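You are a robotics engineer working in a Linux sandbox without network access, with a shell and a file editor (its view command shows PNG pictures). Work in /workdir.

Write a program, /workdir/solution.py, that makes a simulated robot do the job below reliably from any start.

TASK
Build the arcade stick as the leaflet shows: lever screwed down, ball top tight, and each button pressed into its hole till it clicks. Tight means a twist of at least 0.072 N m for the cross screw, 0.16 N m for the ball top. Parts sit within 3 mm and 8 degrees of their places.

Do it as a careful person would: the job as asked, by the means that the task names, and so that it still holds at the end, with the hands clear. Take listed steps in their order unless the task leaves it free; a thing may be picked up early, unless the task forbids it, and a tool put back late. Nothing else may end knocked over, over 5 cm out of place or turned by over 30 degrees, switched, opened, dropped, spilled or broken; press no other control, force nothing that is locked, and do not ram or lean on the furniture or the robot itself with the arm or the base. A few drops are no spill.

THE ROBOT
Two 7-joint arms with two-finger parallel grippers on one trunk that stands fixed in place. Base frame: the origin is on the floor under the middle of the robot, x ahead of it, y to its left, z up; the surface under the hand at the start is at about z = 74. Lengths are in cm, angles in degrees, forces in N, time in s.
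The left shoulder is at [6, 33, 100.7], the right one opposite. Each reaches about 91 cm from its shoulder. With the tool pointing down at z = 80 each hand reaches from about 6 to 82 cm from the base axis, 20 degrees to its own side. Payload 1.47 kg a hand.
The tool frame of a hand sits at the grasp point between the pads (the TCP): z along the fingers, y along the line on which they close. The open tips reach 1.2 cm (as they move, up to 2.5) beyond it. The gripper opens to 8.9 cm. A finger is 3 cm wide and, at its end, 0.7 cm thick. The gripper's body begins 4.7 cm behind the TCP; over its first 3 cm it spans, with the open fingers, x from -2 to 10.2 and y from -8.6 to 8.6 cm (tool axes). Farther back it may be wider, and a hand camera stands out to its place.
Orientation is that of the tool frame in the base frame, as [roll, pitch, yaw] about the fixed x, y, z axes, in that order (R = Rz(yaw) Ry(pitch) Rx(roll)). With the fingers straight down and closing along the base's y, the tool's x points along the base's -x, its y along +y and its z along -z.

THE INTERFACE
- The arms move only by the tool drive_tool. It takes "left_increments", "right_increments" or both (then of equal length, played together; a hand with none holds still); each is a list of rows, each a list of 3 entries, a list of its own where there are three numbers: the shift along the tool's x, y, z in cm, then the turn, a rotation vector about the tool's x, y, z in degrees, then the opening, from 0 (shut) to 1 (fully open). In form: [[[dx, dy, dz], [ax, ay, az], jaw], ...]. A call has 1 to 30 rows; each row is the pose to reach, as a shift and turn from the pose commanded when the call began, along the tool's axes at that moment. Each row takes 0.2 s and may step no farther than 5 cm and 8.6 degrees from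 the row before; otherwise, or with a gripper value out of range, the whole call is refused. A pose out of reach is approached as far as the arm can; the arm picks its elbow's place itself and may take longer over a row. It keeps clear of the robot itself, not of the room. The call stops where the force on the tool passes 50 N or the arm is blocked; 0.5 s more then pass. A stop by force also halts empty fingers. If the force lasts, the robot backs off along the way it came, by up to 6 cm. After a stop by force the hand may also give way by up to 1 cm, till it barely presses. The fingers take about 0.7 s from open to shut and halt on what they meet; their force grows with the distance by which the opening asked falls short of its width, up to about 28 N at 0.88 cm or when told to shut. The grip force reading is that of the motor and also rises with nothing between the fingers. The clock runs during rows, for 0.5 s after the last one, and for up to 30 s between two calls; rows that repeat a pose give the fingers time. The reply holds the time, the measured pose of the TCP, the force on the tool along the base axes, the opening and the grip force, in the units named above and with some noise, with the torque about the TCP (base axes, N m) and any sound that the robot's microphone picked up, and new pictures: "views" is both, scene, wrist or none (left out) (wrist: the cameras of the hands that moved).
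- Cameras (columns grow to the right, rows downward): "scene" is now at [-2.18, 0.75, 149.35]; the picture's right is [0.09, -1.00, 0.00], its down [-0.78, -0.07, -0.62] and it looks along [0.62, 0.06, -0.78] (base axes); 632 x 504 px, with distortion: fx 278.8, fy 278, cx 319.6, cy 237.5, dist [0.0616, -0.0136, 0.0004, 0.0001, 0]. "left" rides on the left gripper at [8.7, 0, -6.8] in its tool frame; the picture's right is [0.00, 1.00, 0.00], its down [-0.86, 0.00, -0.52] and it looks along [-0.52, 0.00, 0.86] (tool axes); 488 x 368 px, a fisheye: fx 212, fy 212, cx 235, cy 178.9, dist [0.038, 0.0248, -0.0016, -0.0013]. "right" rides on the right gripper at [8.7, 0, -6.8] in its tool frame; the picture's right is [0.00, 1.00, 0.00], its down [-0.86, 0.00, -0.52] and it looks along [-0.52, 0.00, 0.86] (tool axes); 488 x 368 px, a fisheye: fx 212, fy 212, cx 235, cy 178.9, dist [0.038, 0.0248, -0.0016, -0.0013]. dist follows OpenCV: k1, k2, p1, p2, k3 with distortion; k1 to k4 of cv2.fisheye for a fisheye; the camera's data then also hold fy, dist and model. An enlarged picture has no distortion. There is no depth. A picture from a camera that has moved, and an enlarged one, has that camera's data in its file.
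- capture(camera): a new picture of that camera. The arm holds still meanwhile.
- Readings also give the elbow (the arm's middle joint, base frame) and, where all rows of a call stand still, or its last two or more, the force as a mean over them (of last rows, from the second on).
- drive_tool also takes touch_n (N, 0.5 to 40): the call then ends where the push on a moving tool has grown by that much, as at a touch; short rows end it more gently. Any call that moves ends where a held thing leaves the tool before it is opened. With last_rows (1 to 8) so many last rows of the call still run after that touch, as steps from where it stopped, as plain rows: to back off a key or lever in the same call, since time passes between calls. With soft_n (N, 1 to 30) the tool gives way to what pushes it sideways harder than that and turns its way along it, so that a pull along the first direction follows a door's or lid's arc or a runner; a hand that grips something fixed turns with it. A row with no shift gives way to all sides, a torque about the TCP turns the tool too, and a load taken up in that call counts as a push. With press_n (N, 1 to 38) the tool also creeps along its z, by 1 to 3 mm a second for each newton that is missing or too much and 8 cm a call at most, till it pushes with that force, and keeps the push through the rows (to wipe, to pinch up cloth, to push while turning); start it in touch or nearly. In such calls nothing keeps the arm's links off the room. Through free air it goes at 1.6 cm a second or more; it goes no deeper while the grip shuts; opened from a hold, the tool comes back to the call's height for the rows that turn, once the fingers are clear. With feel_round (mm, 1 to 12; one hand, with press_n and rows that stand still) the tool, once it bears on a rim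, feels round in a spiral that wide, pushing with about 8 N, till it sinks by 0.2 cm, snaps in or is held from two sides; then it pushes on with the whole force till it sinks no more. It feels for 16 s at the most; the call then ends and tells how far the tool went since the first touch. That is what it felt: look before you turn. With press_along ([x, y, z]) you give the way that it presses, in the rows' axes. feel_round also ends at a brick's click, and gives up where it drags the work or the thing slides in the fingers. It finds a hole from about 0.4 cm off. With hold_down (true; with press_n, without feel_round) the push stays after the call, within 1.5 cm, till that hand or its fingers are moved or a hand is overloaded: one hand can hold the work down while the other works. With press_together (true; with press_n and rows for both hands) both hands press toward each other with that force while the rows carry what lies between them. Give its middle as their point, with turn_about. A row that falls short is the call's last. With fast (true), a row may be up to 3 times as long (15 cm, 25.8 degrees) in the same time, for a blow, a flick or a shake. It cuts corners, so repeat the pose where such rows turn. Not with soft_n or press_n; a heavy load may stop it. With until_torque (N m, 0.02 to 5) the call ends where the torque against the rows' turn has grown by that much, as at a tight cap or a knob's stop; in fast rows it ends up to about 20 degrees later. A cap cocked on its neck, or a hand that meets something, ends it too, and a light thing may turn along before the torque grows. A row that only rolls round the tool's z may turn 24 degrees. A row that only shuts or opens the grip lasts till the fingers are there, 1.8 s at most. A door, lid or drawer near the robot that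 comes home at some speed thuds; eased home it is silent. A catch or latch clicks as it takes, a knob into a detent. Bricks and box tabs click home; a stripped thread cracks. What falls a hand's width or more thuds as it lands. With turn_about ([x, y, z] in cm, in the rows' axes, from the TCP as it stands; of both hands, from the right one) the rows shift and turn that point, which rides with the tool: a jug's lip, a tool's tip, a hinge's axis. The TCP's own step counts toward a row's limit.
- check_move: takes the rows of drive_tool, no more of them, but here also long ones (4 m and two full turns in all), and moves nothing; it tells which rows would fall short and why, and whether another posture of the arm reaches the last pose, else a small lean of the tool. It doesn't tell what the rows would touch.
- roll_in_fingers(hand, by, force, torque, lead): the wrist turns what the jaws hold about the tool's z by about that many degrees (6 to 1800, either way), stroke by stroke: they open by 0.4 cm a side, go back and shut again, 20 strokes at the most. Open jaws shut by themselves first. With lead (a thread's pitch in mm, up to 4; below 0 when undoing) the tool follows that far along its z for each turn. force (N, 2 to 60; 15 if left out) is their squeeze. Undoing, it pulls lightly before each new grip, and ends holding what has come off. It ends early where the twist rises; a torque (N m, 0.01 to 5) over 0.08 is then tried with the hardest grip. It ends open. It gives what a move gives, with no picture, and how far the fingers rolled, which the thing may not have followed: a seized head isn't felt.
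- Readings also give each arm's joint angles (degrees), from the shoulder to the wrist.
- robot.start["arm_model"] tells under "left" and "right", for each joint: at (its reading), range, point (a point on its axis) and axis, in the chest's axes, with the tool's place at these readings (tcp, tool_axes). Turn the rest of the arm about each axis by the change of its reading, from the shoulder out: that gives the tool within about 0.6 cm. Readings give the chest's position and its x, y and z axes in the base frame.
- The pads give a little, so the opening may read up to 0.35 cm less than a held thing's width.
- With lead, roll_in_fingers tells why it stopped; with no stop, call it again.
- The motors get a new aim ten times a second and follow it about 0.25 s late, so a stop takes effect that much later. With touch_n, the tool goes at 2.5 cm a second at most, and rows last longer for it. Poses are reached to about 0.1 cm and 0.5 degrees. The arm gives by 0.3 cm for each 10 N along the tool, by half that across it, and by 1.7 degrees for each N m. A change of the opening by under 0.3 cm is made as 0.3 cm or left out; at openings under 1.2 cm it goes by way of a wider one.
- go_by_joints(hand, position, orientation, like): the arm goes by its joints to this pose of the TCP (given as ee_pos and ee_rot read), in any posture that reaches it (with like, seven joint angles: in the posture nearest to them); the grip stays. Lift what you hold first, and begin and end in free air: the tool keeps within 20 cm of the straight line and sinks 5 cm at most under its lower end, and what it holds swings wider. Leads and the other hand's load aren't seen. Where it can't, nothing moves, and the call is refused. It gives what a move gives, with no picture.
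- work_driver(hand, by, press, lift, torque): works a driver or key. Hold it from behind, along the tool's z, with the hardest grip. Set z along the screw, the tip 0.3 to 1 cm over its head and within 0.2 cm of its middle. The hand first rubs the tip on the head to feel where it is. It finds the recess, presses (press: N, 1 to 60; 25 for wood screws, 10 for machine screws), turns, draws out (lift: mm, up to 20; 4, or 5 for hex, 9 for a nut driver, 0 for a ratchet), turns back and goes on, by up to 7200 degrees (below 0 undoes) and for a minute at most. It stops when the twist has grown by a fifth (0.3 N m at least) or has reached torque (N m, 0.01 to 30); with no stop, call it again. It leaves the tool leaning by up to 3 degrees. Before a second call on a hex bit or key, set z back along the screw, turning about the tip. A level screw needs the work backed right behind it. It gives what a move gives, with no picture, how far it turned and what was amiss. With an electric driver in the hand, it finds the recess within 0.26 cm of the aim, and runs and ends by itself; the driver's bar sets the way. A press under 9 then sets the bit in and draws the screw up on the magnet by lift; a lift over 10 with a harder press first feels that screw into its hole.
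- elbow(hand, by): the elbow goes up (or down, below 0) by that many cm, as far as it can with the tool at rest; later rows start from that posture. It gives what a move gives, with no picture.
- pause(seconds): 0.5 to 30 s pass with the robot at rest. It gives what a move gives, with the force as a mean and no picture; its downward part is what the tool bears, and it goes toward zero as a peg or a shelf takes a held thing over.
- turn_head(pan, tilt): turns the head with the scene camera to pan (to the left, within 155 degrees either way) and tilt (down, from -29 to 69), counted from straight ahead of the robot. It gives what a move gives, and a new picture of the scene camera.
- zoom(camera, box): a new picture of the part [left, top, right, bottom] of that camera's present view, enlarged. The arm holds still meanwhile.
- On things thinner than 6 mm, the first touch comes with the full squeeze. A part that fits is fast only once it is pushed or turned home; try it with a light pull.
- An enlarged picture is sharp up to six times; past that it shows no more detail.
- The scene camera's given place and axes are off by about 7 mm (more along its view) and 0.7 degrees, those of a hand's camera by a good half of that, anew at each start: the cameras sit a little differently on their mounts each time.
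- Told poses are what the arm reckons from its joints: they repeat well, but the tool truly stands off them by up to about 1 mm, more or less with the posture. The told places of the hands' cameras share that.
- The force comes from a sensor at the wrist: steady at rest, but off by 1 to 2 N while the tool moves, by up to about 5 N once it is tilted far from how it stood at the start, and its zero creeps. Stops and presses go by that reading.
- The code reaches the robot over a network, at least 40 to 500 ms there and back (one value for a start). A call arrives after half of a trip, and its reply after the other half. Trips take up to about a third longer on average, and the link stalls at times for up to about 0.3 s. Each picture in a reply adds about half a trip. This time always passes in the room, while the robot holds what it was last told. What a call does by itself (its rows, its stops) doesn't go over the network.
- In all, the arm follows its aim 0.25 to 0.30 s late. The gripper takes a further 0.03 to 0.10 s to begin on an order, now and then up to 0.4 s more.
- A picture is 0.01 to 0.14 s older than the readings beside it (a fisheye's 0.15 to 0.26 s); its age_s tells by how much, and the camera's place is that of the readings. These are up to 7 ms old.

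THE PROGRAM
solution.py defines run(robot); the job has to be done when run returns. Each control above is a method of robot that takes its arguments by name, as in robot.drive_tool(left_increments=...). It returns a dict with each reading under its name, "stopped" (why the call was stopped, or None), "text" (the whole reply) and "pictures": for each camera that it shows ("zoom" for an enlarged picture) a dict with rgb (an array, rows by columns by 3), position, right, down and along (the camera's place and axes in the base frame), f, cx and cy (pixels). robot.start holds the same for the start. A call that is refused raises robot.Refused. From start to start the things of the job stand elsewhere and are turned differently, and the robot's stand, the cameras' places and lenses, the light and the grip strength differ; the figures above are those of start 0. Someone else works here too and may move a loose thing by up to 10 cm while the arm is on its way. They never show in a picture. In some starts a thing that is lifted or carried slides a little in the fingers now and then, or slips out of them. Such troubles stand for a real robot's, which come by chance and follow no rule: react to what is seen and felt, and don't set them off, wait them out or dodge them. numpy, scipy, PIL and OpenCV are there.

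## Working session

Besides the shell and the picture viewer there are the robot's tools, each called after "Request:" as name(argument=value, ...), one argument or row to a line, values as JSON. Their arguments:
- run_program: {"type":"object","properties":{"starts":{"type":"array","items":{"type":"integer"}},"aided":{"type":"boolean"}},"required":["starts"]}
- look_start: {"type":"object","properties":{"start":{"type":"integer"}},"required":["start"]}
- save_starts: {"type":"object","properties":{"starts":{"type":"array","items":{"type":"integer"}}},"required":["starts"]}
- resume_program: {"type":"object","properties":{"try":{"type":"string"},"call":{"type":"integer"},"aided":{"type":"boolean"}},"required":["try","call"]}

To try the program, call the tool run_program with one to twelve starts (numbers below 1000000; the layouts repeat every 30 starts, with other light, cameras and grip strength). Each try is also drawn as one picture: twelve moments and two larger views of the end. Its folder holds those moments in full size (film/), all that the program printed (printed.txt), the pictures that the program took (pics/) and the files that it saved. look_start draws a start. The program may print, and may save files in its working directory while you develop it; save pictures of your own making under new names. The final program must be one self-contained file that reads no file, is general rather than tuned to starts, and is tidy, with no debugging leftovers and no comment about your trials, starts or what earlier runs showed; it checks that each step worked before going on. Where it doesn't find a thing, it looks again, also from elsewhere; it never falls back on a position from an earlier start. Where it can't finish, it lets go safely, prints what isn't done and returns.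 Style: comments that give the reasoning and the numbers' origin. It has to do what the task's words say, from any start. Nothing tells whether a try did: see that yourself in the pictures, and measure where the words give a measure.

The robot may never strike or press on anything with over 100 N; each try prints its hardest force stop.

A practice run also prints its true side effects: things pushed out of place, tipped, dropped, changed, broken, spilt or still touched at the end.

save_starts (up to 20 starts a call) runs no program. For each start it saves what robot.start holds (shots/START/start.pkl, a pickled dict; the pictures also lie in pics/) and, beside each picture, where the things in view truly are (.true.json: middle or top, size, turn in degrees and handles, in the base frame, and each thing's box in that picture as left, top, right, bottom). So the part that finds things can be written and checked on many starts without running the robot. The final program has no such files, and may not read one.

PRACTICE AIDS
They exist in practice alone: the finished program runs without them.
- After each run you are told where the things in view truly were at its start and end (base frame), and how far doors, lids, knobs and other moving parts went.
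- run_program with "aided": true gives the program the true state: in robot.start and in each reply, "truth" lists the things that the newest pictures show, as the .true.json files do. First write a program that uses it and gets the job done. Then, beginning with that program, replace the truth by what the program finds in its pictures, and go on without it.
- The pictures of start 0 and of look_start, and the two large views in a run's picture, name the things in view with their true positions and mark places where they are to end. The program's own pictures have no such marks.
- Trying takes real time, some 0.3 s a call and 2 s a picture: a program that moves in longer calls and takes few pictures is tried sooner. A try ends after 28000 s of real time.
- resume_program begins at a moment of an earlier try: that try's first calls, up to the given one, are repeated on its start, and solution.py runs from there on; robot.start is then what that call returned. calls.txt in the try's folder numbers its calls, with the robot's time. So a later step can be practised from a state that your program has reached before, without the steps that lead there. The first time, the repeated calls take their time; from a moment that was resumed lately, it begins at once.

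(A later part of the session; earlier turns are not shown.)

```bash
cd /workdir/dev && cat p5_bench.py
```

```text
# ---------------------------------------------------------------- what lies where

# Where each part's frame ends up, in the case's frame.
SEATS = {'lever': SQUARE_HOLE - 3.0 * UP, 'washer': SQUARE_HOLE + 0.9 * UP, 'ball': SQUARE_HOLE + 5.1 * UP,
         **{name: hole + 0.25 * UP for name, hole in zip(SCREWS, SCREW_HOLES)},
         **{name: hole - FLANGE_BOTTOM * UP for name, (hole, _) in BUTTON_HOLES.items()}}
# How far above that it may be seen once it has dropped in. Loose screws stand 0.5 high.
PLAY = {'lever': 0.25, 'washer': 0.3, 'ball': 0.3, **dict.fromkeys(SCREWS, 0.9), **dict.fromkeys(BUTTON_HOLES, 0.5)}

# Where the hands' cameras go to look the table over (y is mirrored for the right one). The second
# set sees into what the tall things hide from the first; it is added when something has gone amiss.
FIRST_SCAN = ((42, 42), (68, 42), (68, 14), (42, 14))
SECOND_SCAN = ((36, 28), (54, 54), (77, 32), (71, 3), (55, 26))
SCAN_HEIGHT = 114

LEAST_SCORE = 0.14      # of a sighting in a wide view; the grey button on the grey table gets about 0.2
LEAST_SHARE = 0.35      # of an outline in a close view; an outline in the wrong place gets under 0.3


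def least_share(name):
    """The buttons and the ball have clear outlines, but are so alike that each half fits the others."""
    return 0.55 if name in BUTTON_HOLES or name == 'ball' else LEAST_SHARE


class Held:
    """A part in a hand: its pose in the tool frame, the Grip that it was taken by, and the tilt at which it lay."""

    def __init__(self, name, grip, origin, axes, tilt):
        self.name, self.grip, self.origin, self.axes, self.tilt = name, grip, origin, axes, tilt
        self.as_taken = origin, axes

    def spheres(self):
        spheres = KINDS[self.name].spheres
        return np.c_[self.origin + spheres[:, :3] @ self.axes.T, spheres[:, 3]]

    def pose(self, hand):
        return hand.to_base(self.origin), hand.axes @ self.axes

    def tool_poses(self, origins, axes):
        """The poses of the tool that bring the part to these poses."""
        tools = axes @ self.axes.T
        return origins - tools @ self.origin, tools


class Bench:
    """What is known of the things on the table, and the looking that keeps it up to date."""

    def __init__(self, robot):
        self.robot, self.room, self.poses = robot, Room(), {}
        self.placed = []        # the parts that sit in the case, and so move with it
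        self.missed = []        # (name, place) of sightings that a close look did not bear out
        self.partings = []      # (name, place) of each part as it left a hand, the latest first
        self.gripped = []       # the pose of the tool at each try to take something
        self.green_side = None  # where the green end of the driver's bar pointed when it stood in its block
        self.surveys = 0
        self.hands = self.left, self.right = [Hand(robot, name, self.room, self.partings) for name in ('left', 'right')]
        for hand, partner in (self.hands, self.hands[::-1]):
            hand.camera, hand.partner = Camera(robot, hand.name, hand), partner
        self.head = Camera(robot, 'scene')

    def put(self, name, origin, axes):
        self.poses[name], self.room[name] = (origin, axes), KINDS[name].blocks(origin, axes)
        for part in self.placed if name == 'case' else ():
            self.put(part, *self.seat(part))

    def forget(self, name):
        self.poses.pop(name, None)
        self.room.pop(name, None)

    def pose(self, name):
        if name not in self.poses:
            raise Failed(f'the {name} is nowhere to be seen')
        return self.poses[name]

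    def middle(self, name):
        origin, axes = self.pose(name)
        return origin + axes @ KINDS[name].middle

    def seat(self, name):
        origin, axes = self.pose('case')
        return origin + axes @ SEATS[name], axes

    def floor(self, place):
        """The point on which a thing would lie at this place: on the table, the case, the rack or the lever's plate."""
        under = [self.room[name][0] for name in ('case', 'rack', 'block', 'lever') if name in self.room]
        return at_height(place, max([TABLE] + [block.top for block in under if block.level_distance(place) < 0]))

    def nearer_hand(self, point):
        return self.left if point[1] > 0 else self.right

    # ---- close looks

    def in_sight(self, eyes, name):
        """Which of these camera places have a free line of sight to a thing."""
        point = self.middle(name) + 0.5 * UP
        line = point + np.linspace(0.05, 1, 24)[:, None, None] * (eyes - point)
        return self.room.distance(line, skip=[name]).min(0) > 0.3

    def peer(self, hand, name, away_from=None, heights=(7, 11, 16, 22), leans=(25, 10, 40, 55),
             facings=(0, -40, 40, -80, 80, -120, 120)):
        """Takes a hand's camera to a close, free view of a thing, if asked a different one than before."""
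        point = self.middle(name)
        outward = bearing(point - hand.arm.shoulder)
        options = [(height, tool_axes(outward + facing, lean)) for height in heights for lean in leans for facing in facings]
        tools = np.array([tool for _, tool in options])
        positions = point + np.outer([height for height, _ in options], UP) - 2 * tools[:, :, 2]
        eyes, hand.opening = hand.camera.eyes(positions, tools), hand.opening if hand.held else FULL_OPEN
        good = (hand.rate(positions, tools, hand.opening) > 2) & self.in_sight(eyes, name)
        if away_from is not None:
            good &= np.linalg.norm((eyes - away_from)[:, :2], axis=1) > 6
        return any(hand.travel(positions[k], tools[k]) for k in np.flatnonzero(good)[:4])

    def sight(self, hand, name, span=1.0, focus=None):
        """Measures a thing, or its part round `focus`, from where the hand is. It may lie up to `span` off."""
        kind, (origin, axes) = KINDS[name], self.pose(name)
        solid = case_solid(self.placed) if name == 'case' else kind.solid
        view = hand.camera.look(self.middle(name) if focus is None else focus, min(kind.size, 8) + span + 0.6)
        view.floor = self.floor(origin)[2] - 0.1 if name in BUTTON_HOLES else 0
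        turnable = kind.period or name in BUTTON_HOLES and kind.nearest_rest(axes) == 85
        turns = np.arange(-4 - 2 * span, 5 + 2 * span) * 2 if turnable else (0,)
        grain = float(np.clip(kind.size / 25, 0.04, 0.12))
        _, origin, axes = search(view, solid, [(origin, turn(a * UP) @ axes) for a in turns], span, grain)
        origin, axes, share = settle([view], solid, origin, axes, np.diag([0.15, 0.15, 0.05]),
                                     [2 * UP] if turnable else [], (2.5 * grain, 1.2 * grain, 0.6 * grain))
        if share < least_share(name):
            self.missed.append((name, self.middle(name)))
            raise Failed(f'the {name} is not where it was')
        self.put(name, origin, axes)
        return view

    def circle_ball(self):
        """Looks for the ball's hole from low down, on three sides. False if it can't be told how the ball lies."""
        hand, looks = self.nearer_hand(self.middle('ball')), []
        for side in (-120, 0, 120):
            if self.peer(hand, 'ball', heights=(4, 7), leans=(-35, -20, 0), facings=side + np.array([0, -20, 20])):
                looks.append((self.sight(hand, 'ball', span=2), self.middle('ball')))
        if looks:
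            self.put('ball', self.middle('ball'), ball_axes(looks))
        return len(looks) == 3 or tilt_of(self.pose('ball')[1]) > 0

    def sight_held(self, hand):
        """Measures how a part sits in the fingers; it may have slid down, or turned between the pads."""
        held, kind = hand.held, KINDS[hand.held.name]
        origin, axes = held.pose(hand)
        along, across, down = hand.axes.T

        def look(point, radius):
            view = hand.camera.look(origin + axes @ point, radius)
            view.load = NOTHING
            return view

        def swung(tilts):
            return [(origin + (axes - turned) @ held.grip.point, turned) for turned in turn(np.outer(tilts, across)) @ axes]

        if held.name == 'driver':
            # The cross on its top tells how far it has slid, and then the bit how it leans.
            views, grain = [look(17.5 * UP, 8), look(UP, 2.4)], 0.05
            origin = driver_by_cross(views[0], origin, axes, across)
            _, origin, axes = search(views[1], driver_solid(DRIVER_CHIN, DRIVER_BIT), swung(np.arange(-4, 4.01, 0.1)),
                                     0.24, 0.03, np.array([across, UP]))
            solid, turns = driver_solid(DRIVER_CROSS, DRIVER_SIDES, DRIVER_CHIN, DRIVER_BIT), [across, 0.5 * along]
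        else:
            views, grain = [look(kind.centre, kind.size + 0.7)], float(np.clip(kind.size / 40, 0.025, 0.08))
            solid, turns = kind.solid, [] if held.name == 'ball' else [3 * across, 0.7 * along]
            _, origin, axes = search(views[0], solid, swung(range(-21, 22, 3) if turns else [0]), 16 * grain, grain,
                                     np.array([across / 8, UP]))
        origin, axes, share = settle(views, solid, origin, axes, [0.12 * along, 0.05 * across, 0.08 * down], turns,
                                     (2.5 * grain, 1.5 * grain, grain), held.grip.point)
        if share < LEAST_SHARE:
            raise Failed(f'the {held.name} does not sit in the fingers as it should')
        held.origin, held.axes = hand.to_tool(origin), hand.axes.T @ axes

    def seen_seated(self, hand, name):
        """Whether a part is seen in its seat, from where the hand is."""
        kind, (seat, axes), play = KINDS[name], self.seat(name), PLAY[name]
        view = hand.camera.look(seat + kind.middle + play / 2 * UP, kind.size + play / 2 + 0.6)
        view.floor = seat[2] if name in SCREWS else CASE_TOP - 0.1
        grain = float(np.clip(kind.size / 40, 0.025, 0.08))
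        _, origin, _ = search(view, kind.solid, [(seat + play / 2 * UP, axes)], play / 2 + 0.15, grain,
                              np.array([hand.axes[:, 1] / 5, UP]))
        origin, _, share = settle([view], kind.solid, origin, axes, np.diag([0.05, 0.05, 0.15]), [], (2 * grain, grain))
        least = 0.55 if name in SCREWS else least_share(name)       # a screw that leans in its hole still gets 0.4
        return share > least and level_gap(origin, seat) < 0.3 and origin[2] - seat[2] < play

    def confirm(self, hand, name, looked_at=True):
        """Checks that a part sits in its seat, if need be from a second side. If so it now belongs to the case."""
        self.put(name, *self.seat(name))
        seated = looked_at and self.seen_seated(hand, name)
        if not seated and self.peer(hand, name, hand.camera.eyes(hand.position, hand.axes), leans=(0, 10, 25, 40)):
            with contextlib.suppress(Failed):       # the last hole to be filled leaves little to see of the case
                self.sight(hand, 'case', focus=self.seat('lever')[0] + 8 * self.pose('case')[1][:, 0] + 3 * UP)
            seated = self.seen_seated(hand, name)
        if seated:
            self.placed.append(name)
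        else:
            self.forget(name)
        return seated

    def likely_poses(self, name, place):
        """The ways in which a part may lie at a place. A button may also stand, or be cocked, in a hole there."""
        kind, floor = KINDS[name], self.floor(place)
        poses = [kind.resting(floor, yaw, tilt) for tilt in ((0,) if name == 'ball' else kind.rests)
                 for yaw in (range(0, 360, 6) if tilt % 180 or name == 'lever' else (0,))]
        if name == 'ball' and level_gap(place, self.seat(name)[0]) < 1.5:
            return [(self.seat(name)[0] + height * UP, np.eye(3)) for height in (0, 0.3, 0.6, 0.9)]
        if name == 'washer':
            poses.append((at_height(place, WASHER_TOP), np.eye(3)))
        for other in BUTTON_HOLES if name in BUTTON_HOLES else ():
            mouth = at_height(self.seat(other)[0], CASE_TOP)
            if other not in self.placed and level_gap(mouth, place) < 2.5:
                poses += [(mouth - depth * axes[:, 2], axes) for depth in (0.4, 1.0, 1.7, 2.3)
                          for axes in [np.eye(3)] + [tipped(yaw, 12) for yaw in range(0, 360, 45)]]
        return poses

    def inspect(self, name, place, span=1.2):
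        """Looks from two sides for a part within `span` of a place, however it may lie. Returns whether it is there."""
        self.forget(name)
        kind, hand, poses, views = KINDS[name], self.nearer_hand(place), self.likely_poses(name, place), []
        floor = self.floor(place)[2]
        self.put(name, *poses[0])
        while len(views) < 2 and self.peer(hand, name, views[0].eye if views else None):
            views.append(hand.camera.look(poses[0][0] + poses[0][1] @ kind.centre, kind.size + span))
            views[-1].floor = floor - 0.1
        self.forget(name)
        if not views:
            return False

        def best(options):      # at a wrong height, the views disagree about the place
            option = max(options, key=lambda matches: np.mean([score for score, _, _ in matches])
                         - 0.15 * min(level_gap(matches[0][1], matches[-1][1]), 1))
            return max(option, key=lambda match: match[0])

        def fitted(origin, axes):
            cocked = name in BUTTON_HOLES and origin[2] < floor - 0.2
            turns = 5 * LEVEL if cocked else [3 * UP] if kind.period or kind.nearest_rest(axes) == 85 else []
            origin, axes, _ = settle(views, kind.solid, origin, axes, np.diag([0.2, 0.2, 0.3 if cocked else 0.05]),
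                                     turns, (0.3, 0.15, 0.08), kind.middle)
            # Each posture of the arm has its own small error, so each view is judged by itself.
            shares = [settle([view], kind.solid, search(view, kind.solid, [(origin, axes)], 0.3, 0.05)[1], axes,
                             0.08 * np.eye(3), [], (0.12, 0.06))[2] for view in views]
            return min(shares), origin, axes

        if name in SCREWS:
            score, origin, axes = best(zip(*(screw_matches(view, poses) for view in views)))
            origin, axes, _ = settle(views, SCREW, origin, axes, np.diag([0.08, 0.08, 0.04]), [3 * UP], (0.1, 0.06, 0.03))
            there = score > 0.76        # a screw matches by 0.9, the edges of other things by 0.7 at most
        else:
            # A rough match can't tell one end of a button from the other, so each way of lying is fitted.
            ways = [[pose for pose in poses if kind.nearest_rest(pose[1]) == tilt] for tilt in kind.rests]
            share, origin, axes = max((fitted(*best(zip(*(trials(view, kind.solid, way, span, 0.08) for view in views)))[1:])
                                       for way in ways if way), key=lambda fit: fit[0])
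            there = share > least_share(name)
        # It must not be a neighbour that was taken for it.
        if there and self.room.distance(origin + axes @ kind.middle + 0.1 * UP, skip=['case', 'rack', 'lever']) > 0.1:
            self.put(name, origin, axes)
        return name in self.poses

    # ---- looking the whole table over

    def scan(self, places):
        """Wide views from above, by hand."""
        views = {hand: [] for hand in self.hands}
        for hand in self.hands:
            hand.opening = hand.opening if hand.held else FULL_OPEN
            for x, y in places:
                eye = np.array([x, y * hand.arm.side, SCAN_HEIGHT])
                tool = tool_axes(bearing(eye - hand.arm.shoulder), 15)
                if hand.travel(eye - tool @ hand.camera.mount[0], tool):
                    views[hand].append(hand.camera.look(at_height(eye, TABLE), 20))
        return views

    def find(self, name, views, skip=()):
        """Takes the best sighting of a thing. Each time that a close look missed it there halves a place's score."""
        found = [(score / 2 ** sum(name == other and level_gap(origin, place) < 1.5 for other, place in self.missed), origin, axes)
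                 for score, origin, axes in sightings(views, KINDS[name], self.room.blocks(skip)) if score > LEAST_SCORE]
        if found:
            self.put(name, *max(found, key=lambda item: item[0])[1:])

    def survey(self):
        """Finds anew all that is neither in the case nor in a hand."""
        if not self.surveys:
            # Till the tall things are found, all is taken to be as high as the driver, and the leaflet behind.
            self.room['unknown'] = [Block((50, 0), 97, 60, 160), Block((100, 0), 101, 40, 160)]
        for hand in self.hands:
            hand.rest()
        overviews = [self.head.look(np.array(point), radius)
                     for point, radius in (((60.0, 30, 85), 38), ((60.0, -30, 85), 38), ((88.0, 3, 86), 45))]
        by_hand = self.scan(FIRST_SCAN + SECOND_SCAN if self.surveys else FIRST_SCAN)
        views = sum(by_hand.values(), [])
        in_hand = [hand.held.name for hand in self.hands if hand.held]
        # The red button and the ball are alike in colour and size, and what is lost may have fallen over.
        doubtful = ['red', 'ball'] + [name for name in KINDS if self.surveys and name not in self.poses]
        doubtful += [name for name, _ in self.missed] + [name for name, (_, axes) in self.poses.items() if tilt_of(axes) > 30]
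        for name in KINDS:
            if name not in self.placed:
                self.forget(name)
        self.room.pop('unknown', None)
        self.find('case', views, skip=self.placed)
        if not self.surveys:        # the hands' cameras may still be off by 1.5 cm at that distance
            self.room['leaflet'] = [LeafletBlock(*find_leaflet(overviews[2], views), 1.5)]
        if 'driver' not in in_hand:
            self.find('driver', overviews[:2], skip=list(self.room))
            # The head camera may be 3 cm off.
            self.room['driver'] = [Block(self.middle('driver'), DRIVER_TIP + DRIVER_LENGTH, radius=6)]
        for hand in self.hands:
            if not hand.camera.error.any():
                self.put('case', *calibrate(hand, *self.pose('case'), by_hand[hand]))
        if not self.surveys:
            self.room['leaflet'] = [LeafletBlock(*find_leaflet(overviews[2], views), 0.4)]
        self.surveys += 1
        if 'driver' not in in_hand:
            self.find_driver(views)
        self.find_parts(views, in_hand, doubtful)
        if self.surveys == 1 and any(name not in self.poses for name in KINDS):
            self.find_parts(views + sum(self.scan(SECOND_SCAN).values(), []), in_hand, doubtful)

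    def find_driver(self, views):
        """Measures the driver from close by. Its top is square, so the block and the bar have to tell how it is turned."""
        hand = self.nearer_hand(self.middle('driver'))
        if not self.peer(hand, 'driver'):
            raise Failed('the driver cannot be looked at')
        self.sight(hand, 'driver', span=4)
        origin, axes = self.pose('driver')
        views = [view for view in views if view.shows(view.project(origin))]

        def block_score(turned):
            return sum(search(view, KINDS['block'].solid, [(at_height(origin, TABLE), turned)], 0.5, 0.1)[0] for view in views)

        def bar_score(turned):      # if no red end shows, it is taken the way that suits the arm
            reds = [view.colours(view.project(origin + DRIVER_RED_END @ turned.T)[None], tints(view))[..., 1] > 0.6 for view in views]
            return np.sum(reds), turned[:, 1] @ (origin - hand.arm.shoulder)

        axes = max((axes, turn(90 * UP) @ axes), key=block_score)
        axes = max((axes, turn(180 * UP) @ axes), key=bar_score)
        self.put('driver', origin, axes)
        self.put('block', at_height(origin, TABLE), axes)
        self.green_side = axes[:, 1]

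    def find_parts(self, views, in_hand, doubtful):
        missing = [name for name in KINDS if name not in (*self.poses, *in_hand)]
        # Large things come first, since each thing that is found is ruled out for the rest.
        for name in missing:
            if name not in SCREWS:
                self.find(name, views, skip=['rack'] if name == 'washer' else [])
        if 'rack' in self.poses and 'washer' in self.poses and 'washer' not in self.placed:
            origin, axes = self.poses['rack']
            if (self.middle('washer') - origin) @ axes[:, 0] > 0:
                self.put('rack', origin, turn(180 * UP) @ axes)
        if 'ball' in missing:
            self.forget('ball')     # it may have taken the red button's place
        for name in missing:
            if KINDS[name].rests and (name in doubtful or name not in self.poses):
                self.hunt(name, views)

    def hunt(self, name, views):
        """Looks closely at the places where a part may be, the likeliest first, till it is found."""
        self.forget(name)
        kind, seat = KINDS[name], self.seat(name)[0]
        # The two screws can't be told apart, so either may lie where the other was lost.
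        left_at = [place for other, place in self.partings if KINDS[other].solid is kind.solid
                   and not (other in self.placed and level_gap(place, self.seat(other)[0]) < 1)]
        if name != 'ball' and any(level_gap(place, seat) < 2.5 for place in left_at):
            if self.confirm(self.nearer_hand(seat), name, looked_at=False):
                return
        others = self.room.blocks(['rack'] if name == 'washer' else [])
        upright = [] if name in SCREWS else [origin for score, origin, _ in sightings(views, kind, others) if score > LEAST_SCORE]
        on_case = [place for place in specks(views, kind, self.room.blocks(['case']), CASE_TOP, left_at)
                   if self.floor(place)[2] > TABLE] if self.surveys > 1 else []
        on_table, tried = specks(views, kind, others, TABLE, left_at), []
        for places, most, span in ((upright, 2, 1.2), (on_table, 5, 1.2), (left_at, 2, 3.0), (on_case, 4, 1.5)):
            last = len(tried) + most
            for place in places:
                if len(tried) < last and (places is left_at or all(level_gap(place, other) > 1.3 for other in tried)):
                    tried.append(place)
                    if self.inspect(name, place, span):
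                        return
```

```bash
cd /workdir/dev && cat p6_handling.py
```

```text
# ---------------------------------------------------------------- taking, carrying and setting down

class Grip:
    """A way to take a part: its `point` comes to lie at `hold` in the tool frame.

    The fingers come down from `rise` above, `opening` apart, and should then read `width`. The tool
    may have any of `facings` (counted from the part's x, each at its cost) and of `leans`. For a `low`
    part the fingertips have to stand on what it lies on.
    """

    def __init__(self, point, hold, opening, width, facings, leans=(0,), rise=4.0, costs=0.0, low=False):
        self.point, self.hold = np.array(point, float), np.array(hold, float)
        self.opening, self.width, self.facings, self.leans = opening, width, facings, leans
        self.rise, self.costs, self.low = rise, costs, low

    def poses(self, origin, axes, lean):
        tools = np.array([tool_axes(bearing(axes[:, 1]) - 90 + facing, lean) for facing in self.facings])
        return origin + axes @ self.point - tools @ self.hold, tools

    def snug(self):
        """This grip for a tight corner: the angles come in finer steps, and the fingers pass the part by only 0.35."""
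        facings = np.add.outer(self.facings, (-5, 0, 5)).ravel()
        opening = self.opening if self.low else self.width + 0.7        # a screw that lies askew needs it all
        return Grip(self.point, self.hold, opening, self.width, facings, range(min(self.leans), max(self.leans) + 1, 5),
                    self.rise, np.repeat(self.costs + np.zeros(len(self.facings)), 3), self.low)


ALL_ROUND = range(0, 360, 15)
FAR_LEANS = (0, 15, 30, 45, 60)     # each 15 degrees add about 5 cm of reach
# Round parts are held near the pads' lowest corner, so that a leaning hand still brings them far down.
RIM_HOLD = (-0.6, 0, 1.7)
# A screw is held by its head in that very corner, where its shank can swing clear of the pads.
HEAD_HOLD = (-1.12, 0, 2.09)


def button_grip(name, leans):
    flange = 2 * BUTTON_HOLES[name][1] + 0.3
    return Grip(2.62 * UP, RIM_HOLD, flange + 1.3, flange, ALL_ROUND, leans)


# The grips by which things can be put into their places (the red end of the driver's bar would hide its bit) ...
FITTING_GRIPS = {
    'lever': Grip(2.35 * UP, tip_reach(PLATE_WIDTH) * UP, 5.8, PLATE_WIDTH, (90, 270), rise=6.5),
    'driver': Grip(19.6 * UP, (0, 0, 0), 6.2, DRIVER_SIDE, (90, 270), rise=8.5, costs=np.array([0, 3])),
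    'washer': Grip(-0.1 * UP, RIM_HOLD, 5.0, 3.7, ALL_ROUND, (0, 10, 20, 30)),
    'ball': Grip((0, 0, 0), 1.5 * UP, 5.0, 3.36, ALL_ROUND, rise=4.5),
    **{name: Grip(0.15 * UP, HEAD_HOLD, 2.2, 0.88, (0,), low=True) for name in SCREWS},
    **{name: button_grip(name, (0, 10, 20, 30, 40)) for name in BUTTON_HOLES}}
# ... and the freer ones by which they can be fetched to where those are possible.
ASKEW = np.arange(-45, 46, 15)
MOVING_GRIPS = {
    'lever': Grip(5.6 * UP, (-0.4, 0, 1.8), 2.6, 0.9, ALL_ROUND, FAR_LEANS),
    'washer': FITTING_GRIPS['washer'],
    'ball': Grip((0, 0, 0), (-0.2, 0, 1.9), 5.0, 3.36, ALL_ROUND, FAR_LEANS, rise=4.5),
    **{name: Grip(0.15 * UP, HEAD_HOLD, 2.4, 0.88, np.r_[ASKEW, ASKEW + 180], FAR_LEANS,
                  costs=np.tile(np.abs(ASKEW) / 30, 2), low=True) for name in SCREWS},
    **{name: button_grip(name, FAR_LEANS) for name in BUTTON_HOLES}}
# A button that has rolled up against something can only be taken by its ends.
END_TO_END = Grip(BUTTON_HEIGHT / 2 * UP, (-0.8, 0, 1.7), 4.4, BUTTON_HEIGHT, (90, 270), (-20, *FAR_LEANS))


def turning_grip(name, tilt):
    """A grip across the plane in which a part is tilted, so that leaning the hand turns the part up."""
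    if name == 'ball':
        point, width = 0, FITTING_GRIPS[name].width
    elif name in SCREWS:
        point, width = -1.2, 0.47       # by the shank
    elif tilt == 180:
        point, width = 0.85, 2 * BUTTON_HOLES[name][1] - 0.05     # by the body, above the flange
    else:
        point, width = 2.62, FITTING_GRIPS[name].width
    # Beyond these leans the camera or the wrist comes down on the table.
    return Grip(point * UP, (0, 0, 2.2 if name in SCREWS else 1.9), width + 1.6, width, (0, 180), range(-40, 61, 5))


def grip_for(bench, name, grips):
    """The grip from this table, unless the part lies so that it needs another."""
    grip, (origin, axes) = grips[name], bench.pose(name)
    tilt = KINDS[name].nearest_rest(axes)
    if name != 'ball' and tilt not in (0, 80):
        return turning_grip(name, tilt)
    height = (origin + axes @ grip.point - bench.floor(origin))[2]
    if (name == 'washer' or name in BUTTON_HOLES) and height < 0.9:
        return Grip(grip.point, (tip_reach(grip.width) - height) * UP, grip.opening, grip.width, ALL_ROUND, low=True)
    return grip


def merits(hand, positions, tools, width, rise, load=NOTHING, skip=()):
    """How good each of these working poses is, with the way down to it; minus infinity if it can't be had."""
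    # The fingertips may be meant to touch down, so the pose itself is judged 0.45 higher.
    clear = np.minimum(hand.rate(positions + 0.45 * UP, tools, width, skip=skip),
                       hand.rate(positions + rise * UP, tools, width, load, skip) - 0.5)
    away = (positions - hand.arm.shoulder)[:, :2]
    outward = (unit(away) * unit(tools[:, :2, 0])).sum(1)
    stretch = np.maximum(np.linalg.norm(away, axis=1) - 55, 0)
    # Leaning outward by over 20 degrees takes the wrist through its straight posture, where it may flip.
    flip = np.maximum((unit(away) * tools[:, :2, 2]).sum(1) - 0.35, 0)
    flat = np.maximum(tools[:, 2, 2] + 0.7, 0)      # beyond 45 degrees the wrist comes low
    return np.where(clear > 0.3, np.minimum(clear, 1.5) + 0.3 * outward - 0.02 * stretch - 3 * flip - 5 * flat, -np.inf)


class Targets:
    """Poses at any of which a part may be let go, coming down from `rise` above; each may have a bonus."""

    def __init__(self, origins, axes, rise, bonus=0.0):
        self.origins, self.axes, self.rise, self.bonus = np.broadcast_to(origins, (len(axes), 3)), axes, rise, bonus

    def merits(self, hand, held):
        return self.bonus + merits(hand, *held.tool_poses(self.origins, self.axes), held.grip.opening, self.rise,
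                                   held.spheres(), [held.name])

    def approach(self, hand):
        """Carries the held part over the best of the poses, and returns that."""
        merit = self.merits(hand, hand.held)
        for k in np.argsort(-merit)[:12]:
            if merit[k] > -np.inf and hand.travel(*hand.held.tool_poses(self.origins[k] + self.rise * UP, self.axes[k]), self.rise):
                return self.origins[k], self.axes[k]
        raise Failed(f'the {hand.held.name} cannot be carried to its place')


def best_way(bench, name, grip, targets):
    """The grip with the hand, lean and facing by which a part is best taken to a target; None if there is none."""
    origin, axes = bench.pose(name)
    best, way = -np.inf, None
    for hand in bench.hands:
        for lean in grip.leans:
            positions, tools = grip.poses(origin, axes, lean)
            taking = merits(hand, positions, tools, grip.opening, grip.rise, skip=[name]) - grip.costs - abs(lean) / 40
            for place, tool in bench.gripped:       # if the part is still here, that way has not worked
                taking -= (level_gap(place, origin) < 3) * np.exp(-np.linalg.norm(turn_of(tool.T @ tools), axis=1) / 30)
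            # From opposite sides a tilted part is turned in opposite ways; otherwise all facings carry alike.
            for k in np.argsort(-taking)[:2 if len(taking) == 2 else 1]:
                if taking[k] > -np.inf:
                    held = Held(name, grip, (origin - positions[k]) @ tools[k], tools[k].T @ axes, 0)
                    merit = taking[k] + targets.merits(hand, held).max()
                    if merit > best:
                        best, way = merit, (grip, hand, lean, k)
    return way


def close_on(bench, name, grip, hand, lean, k):
    """Looks at a thing once more, comes down round it and shuts the fingers on it."""
    def pose(rise):
        positions, tools = grip.poses(*bench.pose(name), lean)
        return positions[k] + rise * UP, tools[k]

    bench.gripped.append(pose(0))
    from_above = bench.in_sight(hand.camera.eyes(*pose(grip.rise))[None], name)[0]
    if not from_above and bench.peer(hand, name):
        bench.sight(hand, name)
    hand.opening = grip.opening
    hand.go(*pose(grip.rise), grip.rise)
    if from_above:
        bench.sight(hand, name, focus=pose(-2)[0] if name == 'case' else None)
    hand.move(*pose(grip.rise - 0.5))
    # Heights are known to 0.1, so for a low part the fingers go on till they touch.
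    position, tool = pose(-0.15 if grip.low else 0)
    hand.lower(position, tool, slowly=0.5 if grip.low else 0.1, touch_n=3 if grip.low else 5)
    if hand.position[2] - position[2] > 0.45:
        raise Failed(f'the fingers met something on the way down to the {name}')
    if abs(hand.set_opening(0) - grip.width) > 0.33:
        hand.set_opening(grip.opening)
        raise Failed(f'the fingers did not get hold of the {name}')


def lift(bench, name, grip, hand, lean, k):
    origin, axes = bench.pose(name)
    tilt = KINDS[name].nearest_rest(axes)
    if grip.low:        # the fingertips stand on what it lies on, at whatever height the arm reckons that
        origin = origin + (hand.position - grip.poses(origin, axes, lean)[0][k]) * UP
    if name in BUTTON_HOLES and tilt == 0:      # the pads set a cocked button straight
        straight = tipped(bearing(axes[:, 1]) - 90, 0)
        origin, axes = origin + (axes - straight) @ grip.point, straight
    origin, axes = hand.to_tool(origin), hand.axes.T @ axes
    origin[1] -= (origin + axes @ grip.point)[1]        # the fingers have centred it
    hand.held = Held(name, grip, origin, axes, tilt)
    bench.forget(name)
    if hand.shift(grip.rise * UP, step=0.5, touch_n=15) or abs(hand.width - grip.width) > 0.4:
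        let_go(hand, grip.rise)
        raise Failed(f'the {name} did not come up with the hand')
    return hand


def take(bench, name, grip, targets):
    """Takes a part so that it can be carried to one of the targets. Returns the hand; None if there is no way."""
    for _ in range(4):
        way = best_way(bench, name, grip, targets)
        if way is None:
            break
        with contextlib.suppress(NoWay):        # the next choice shuns the pose that could not be got to
            close_on(bench, name, *way)
            return lift(bench, name, *way)
    return None


def let_go(hand, rise):
    """Opens just enough to free the part, and goes straight up."""
    hand.part_with()
    hand.set_opening(hand.width + 0.9)
    hand.shift(rise * UP, step=1.0)


def resting_places(bench, name, user, tilt, drop=0.0):
    """Targets for a part at this tilt, `drop` above free spots of the table where the hand `user` can take it upright."""
    kind = KINDS[name]
    spots = np.array([(x, y, TABLE + drop) for x in range(36, 67, 3) for y in range(-36, 37, 3)], float)
    # The taller a thing is, the more room the hand needs beside it.
    free = np.min([block.level_distance(spots) - 0.3 * (block.top - TABLE) for block in bench.room.blocks([name])], 0)
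    reach = np.linalg.norm((spots - user.arm.shoulder)[:, :2], axis=1)
    bonus = np.where((free > kind.size + 1) & (reach > 33) & (reach < 62), np.minimum(free - kind.size, 7) / 3, -np.inf)
    bonus -= 0.02 * np.abs(reach - 50)
    origins, axes, bonuses = [], [], []
    for _ in range(8):
        spot, outward = spots[bonus.argmax()], bearing(spots[bonus.argmax()] - user.arm.shoulder)
        # A screw is taken facing its head, and the wrist can't face the shoulder.
        for yaw in range(-120, 121, 30) if name in SCREWS else range(0, 360, 30):
            for column, value in zip((origins, axes, bonuses), (*kind.resting(spot, outward + yaw, tilt), bonus.max())):
                column.append(value)
        bonus[np.linalg.norm(spots - spot, axis=1) < 8] = -np.inf
    return Targets(np.array(origins), np.array(axes), 4.0, np.array(bonuses))


def set_down(bench, hand, targets):
    held = hand.held
    origin, axes = targets.approach(hand)
    position, tool = held.tool_poses(origin - 0.3 * UP, axes)
    hand.lower(position, tool, slowly=1.6 if held.name in SCREWS else 1.0, touch_n=3)
    if hand.position[2] - position[2] > 1.7:
        hand.shift(targets.rise * UP)
        raise Failed(f'the spot for the {held.name} is not free')
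    let_go(hand, held.grip.rise)
    bench.put(held.name, origin, axes)


def carry_over(bench, name, grip, targets):
    """Takes a part to one of these resting places. False if there is no way."""
    hand = take(bench, name, grip, targets)
    if hand:
        set_down(bench, hand, targets)
        if name != 'ball' and tilt_of(bench.pose(name)[1]) > 30:     # on its side it may have rolled
            bench.inspect(name, bench.middle(name), span=2.0)
    return hand is not None


def shunt(bench, name, user):
    """Moves a part, as it lies, to a free spot within the upright reach of the hand `user`."""
    tilt = KINDS[name].nearest_rest(bench.pose(name)[1])
    grips, targets = [grip_for(bench, name, MOVING_GRIPS)], resting_places(bench, name, user, tilt)
    if name in BUTTON_HOLES and tilt == 85:
        grips.append(END_TO_END)
    if not any(carry_over(bench, name, grip, targets) for grip in grips + [grip.snug() for grip in grips]):
        raise Failed(f'neither hand can get at the {name}')


def turn_over(bench, name, user, goal):
    """Sets a part down at the tilt `goal`, which may differ from its own by 100 degrees. False if there is no way."""
    origin, axes = bench.pose(name)
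    tilt = KINDS[name].nearest_rest(axes)
    # Held by its shank, a screw is too thin to be set right down by a leaning hand.
    targets = resting_places(bench, name, user, goal, drop=1.2 if name in SCREWS else 0)
    # Standing on an end, it can be tipped in any direction.
    for yaw in bearing(origin - user.arm.shoulder) + np.array([0, 40, -40, 80, -80]) if tilt % 180 == 0 else [bearing(axes[:, 2])]:
        bench.put(name, origin, tipped(yaw, tilt_of(axes)))
        if carry_over(bench, name, turning_grip(name, tilt), targets):
            return True
    return False


def fetch(bench, name, targets):
    """Takes a part by its fitting grip, first turning it up or moving it if need be. Returns the hand."""
    user, needed = bench.nearer_hand(targets.origins[0]), next(iter(KINDS[name].rests), 0)
    for _ in range(7):
        if name != 'ball' or bench.circle_ball():
            tilt = KINDS[name].nearest_rest(bench.pose(name)[1])
            if tilt == needed:
                hand = take(bench, name, grip_for(bench, name, FITTING_GRIPS), targets)
                if hand:
                    return hand
            elif turn_over(bench, name, user, needed if tilt - needed <= 100 else 85):
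                continue
        if name not in MOVING_GRIPS:
            break
        shunt(bench, name, user)
    raise Failed(f'the {name} cannot be taken so that it reaches its place')


# ---------------------------------------------------------------- putting one thing into another

class WouldNotGoIn(Failed):
    """A part met something at every try."""


class Mating:
    """How a part goes in: its leading point `tip` is taken `depth` past the mouth, and is in from `enough` on.

    The mouth is looked at with the tip `up` above it and `back` from the camera, clear of the line of sight.
    The way down ends at a push of `force`. A part that sits firmly in the fingers can then `feel` its way in.
    """

    def __init__(self, tip, depth, enough, up, back, yaws=ALL_ROUND, force=4, feel=False):
        self.tip, self.depth, self.enough, self.force = tip * UP, depth, enough, force
        self.up, self.back, self.yaws, self.feel = up, back, yaws, feel

    def targets(self, mouth, axes):
        return Targets(mouth - self.depth * UP - self.tip, turn(np.outer(self.yaws, UP)) @ axes, self.depth + 2.5)


# Where to try after a miss, along and across the fingers: the cameras are least sure along them.
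NUDGES = 0.1 * np.array([(0, 0), (0, 0), (1, 0), (-1, 0), (0, 0.8), (0, -0.8), (2, 0), (-2, 0),
                         (1, 1), (-1, -1), (1, -1), (-1, 1)])


def line_up(bench, hand, mating, mouth, aim):
    """Looks at the held part and at the mouth. Returns the tool's pose that puts the tip into the mouth."""
    held, (point, axes) = hand.held, mouth()
    _, target = mating.targets(point, axes).approach(hand)
    yaw = target @ axes.T
    bench.sight_held(hand)
    position, tool = held.tool_poses(point - mating.tip, target)
    if not hand.travel(position + mating.up * UP - mating.back * heading(bearing(tool[:, 0])), tool):
        hand.go(position + 2.5 * UP, tool)
    point, axes = aim()
    return held.tool_poses(point - mating.tip, yaw @ axes)


def insert(bench, hand, mating, mouth, aim):
    """Lowers the held part into place. mouth() gives the mouth's pose as it is known, aim() after a new look."""
    for nudge in NUDGES:
        position, tool = line_up(bench, hand, mating, mouth, aim)
        position = position + nudge @ [heading(bearing(tool[:, 0]) + a) for a in (0, 90)]
        hand.move(position + max(hand.position[2] - position[2], 0.6) * UP, tool)
        hand.move(position + 0.45 * UP, tool, step=0.7)
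        hand.lower(position - mating.depth * UP, tool, slowly=mating.depth + 0.33, touch_n=mating.force)
        for _ in range(2 * mating.feel):        # twice, for the washer has a shoulder to pass on the shaft
            if -0.5 < position[2] - hand.position[2] <= mating.enough:
                hand.hold(press_n=5, feel_round=4, press_along=(-UP @ hand.axes).tolist())
        if position[2] - hand.position[2] > mating.depth + 0.2:     # the fingers have come down on something
            hand.move(at_height(hand.position, position[2] - mating.depth), step=0.5)
        if position[2] - hand.position[2] > mating.enough:
            return
        hand.move(at_height(hand.position, position[2] + 2.5))
    raise WouldNotGoIn(f'the {hand.held.name} would not go in')
```

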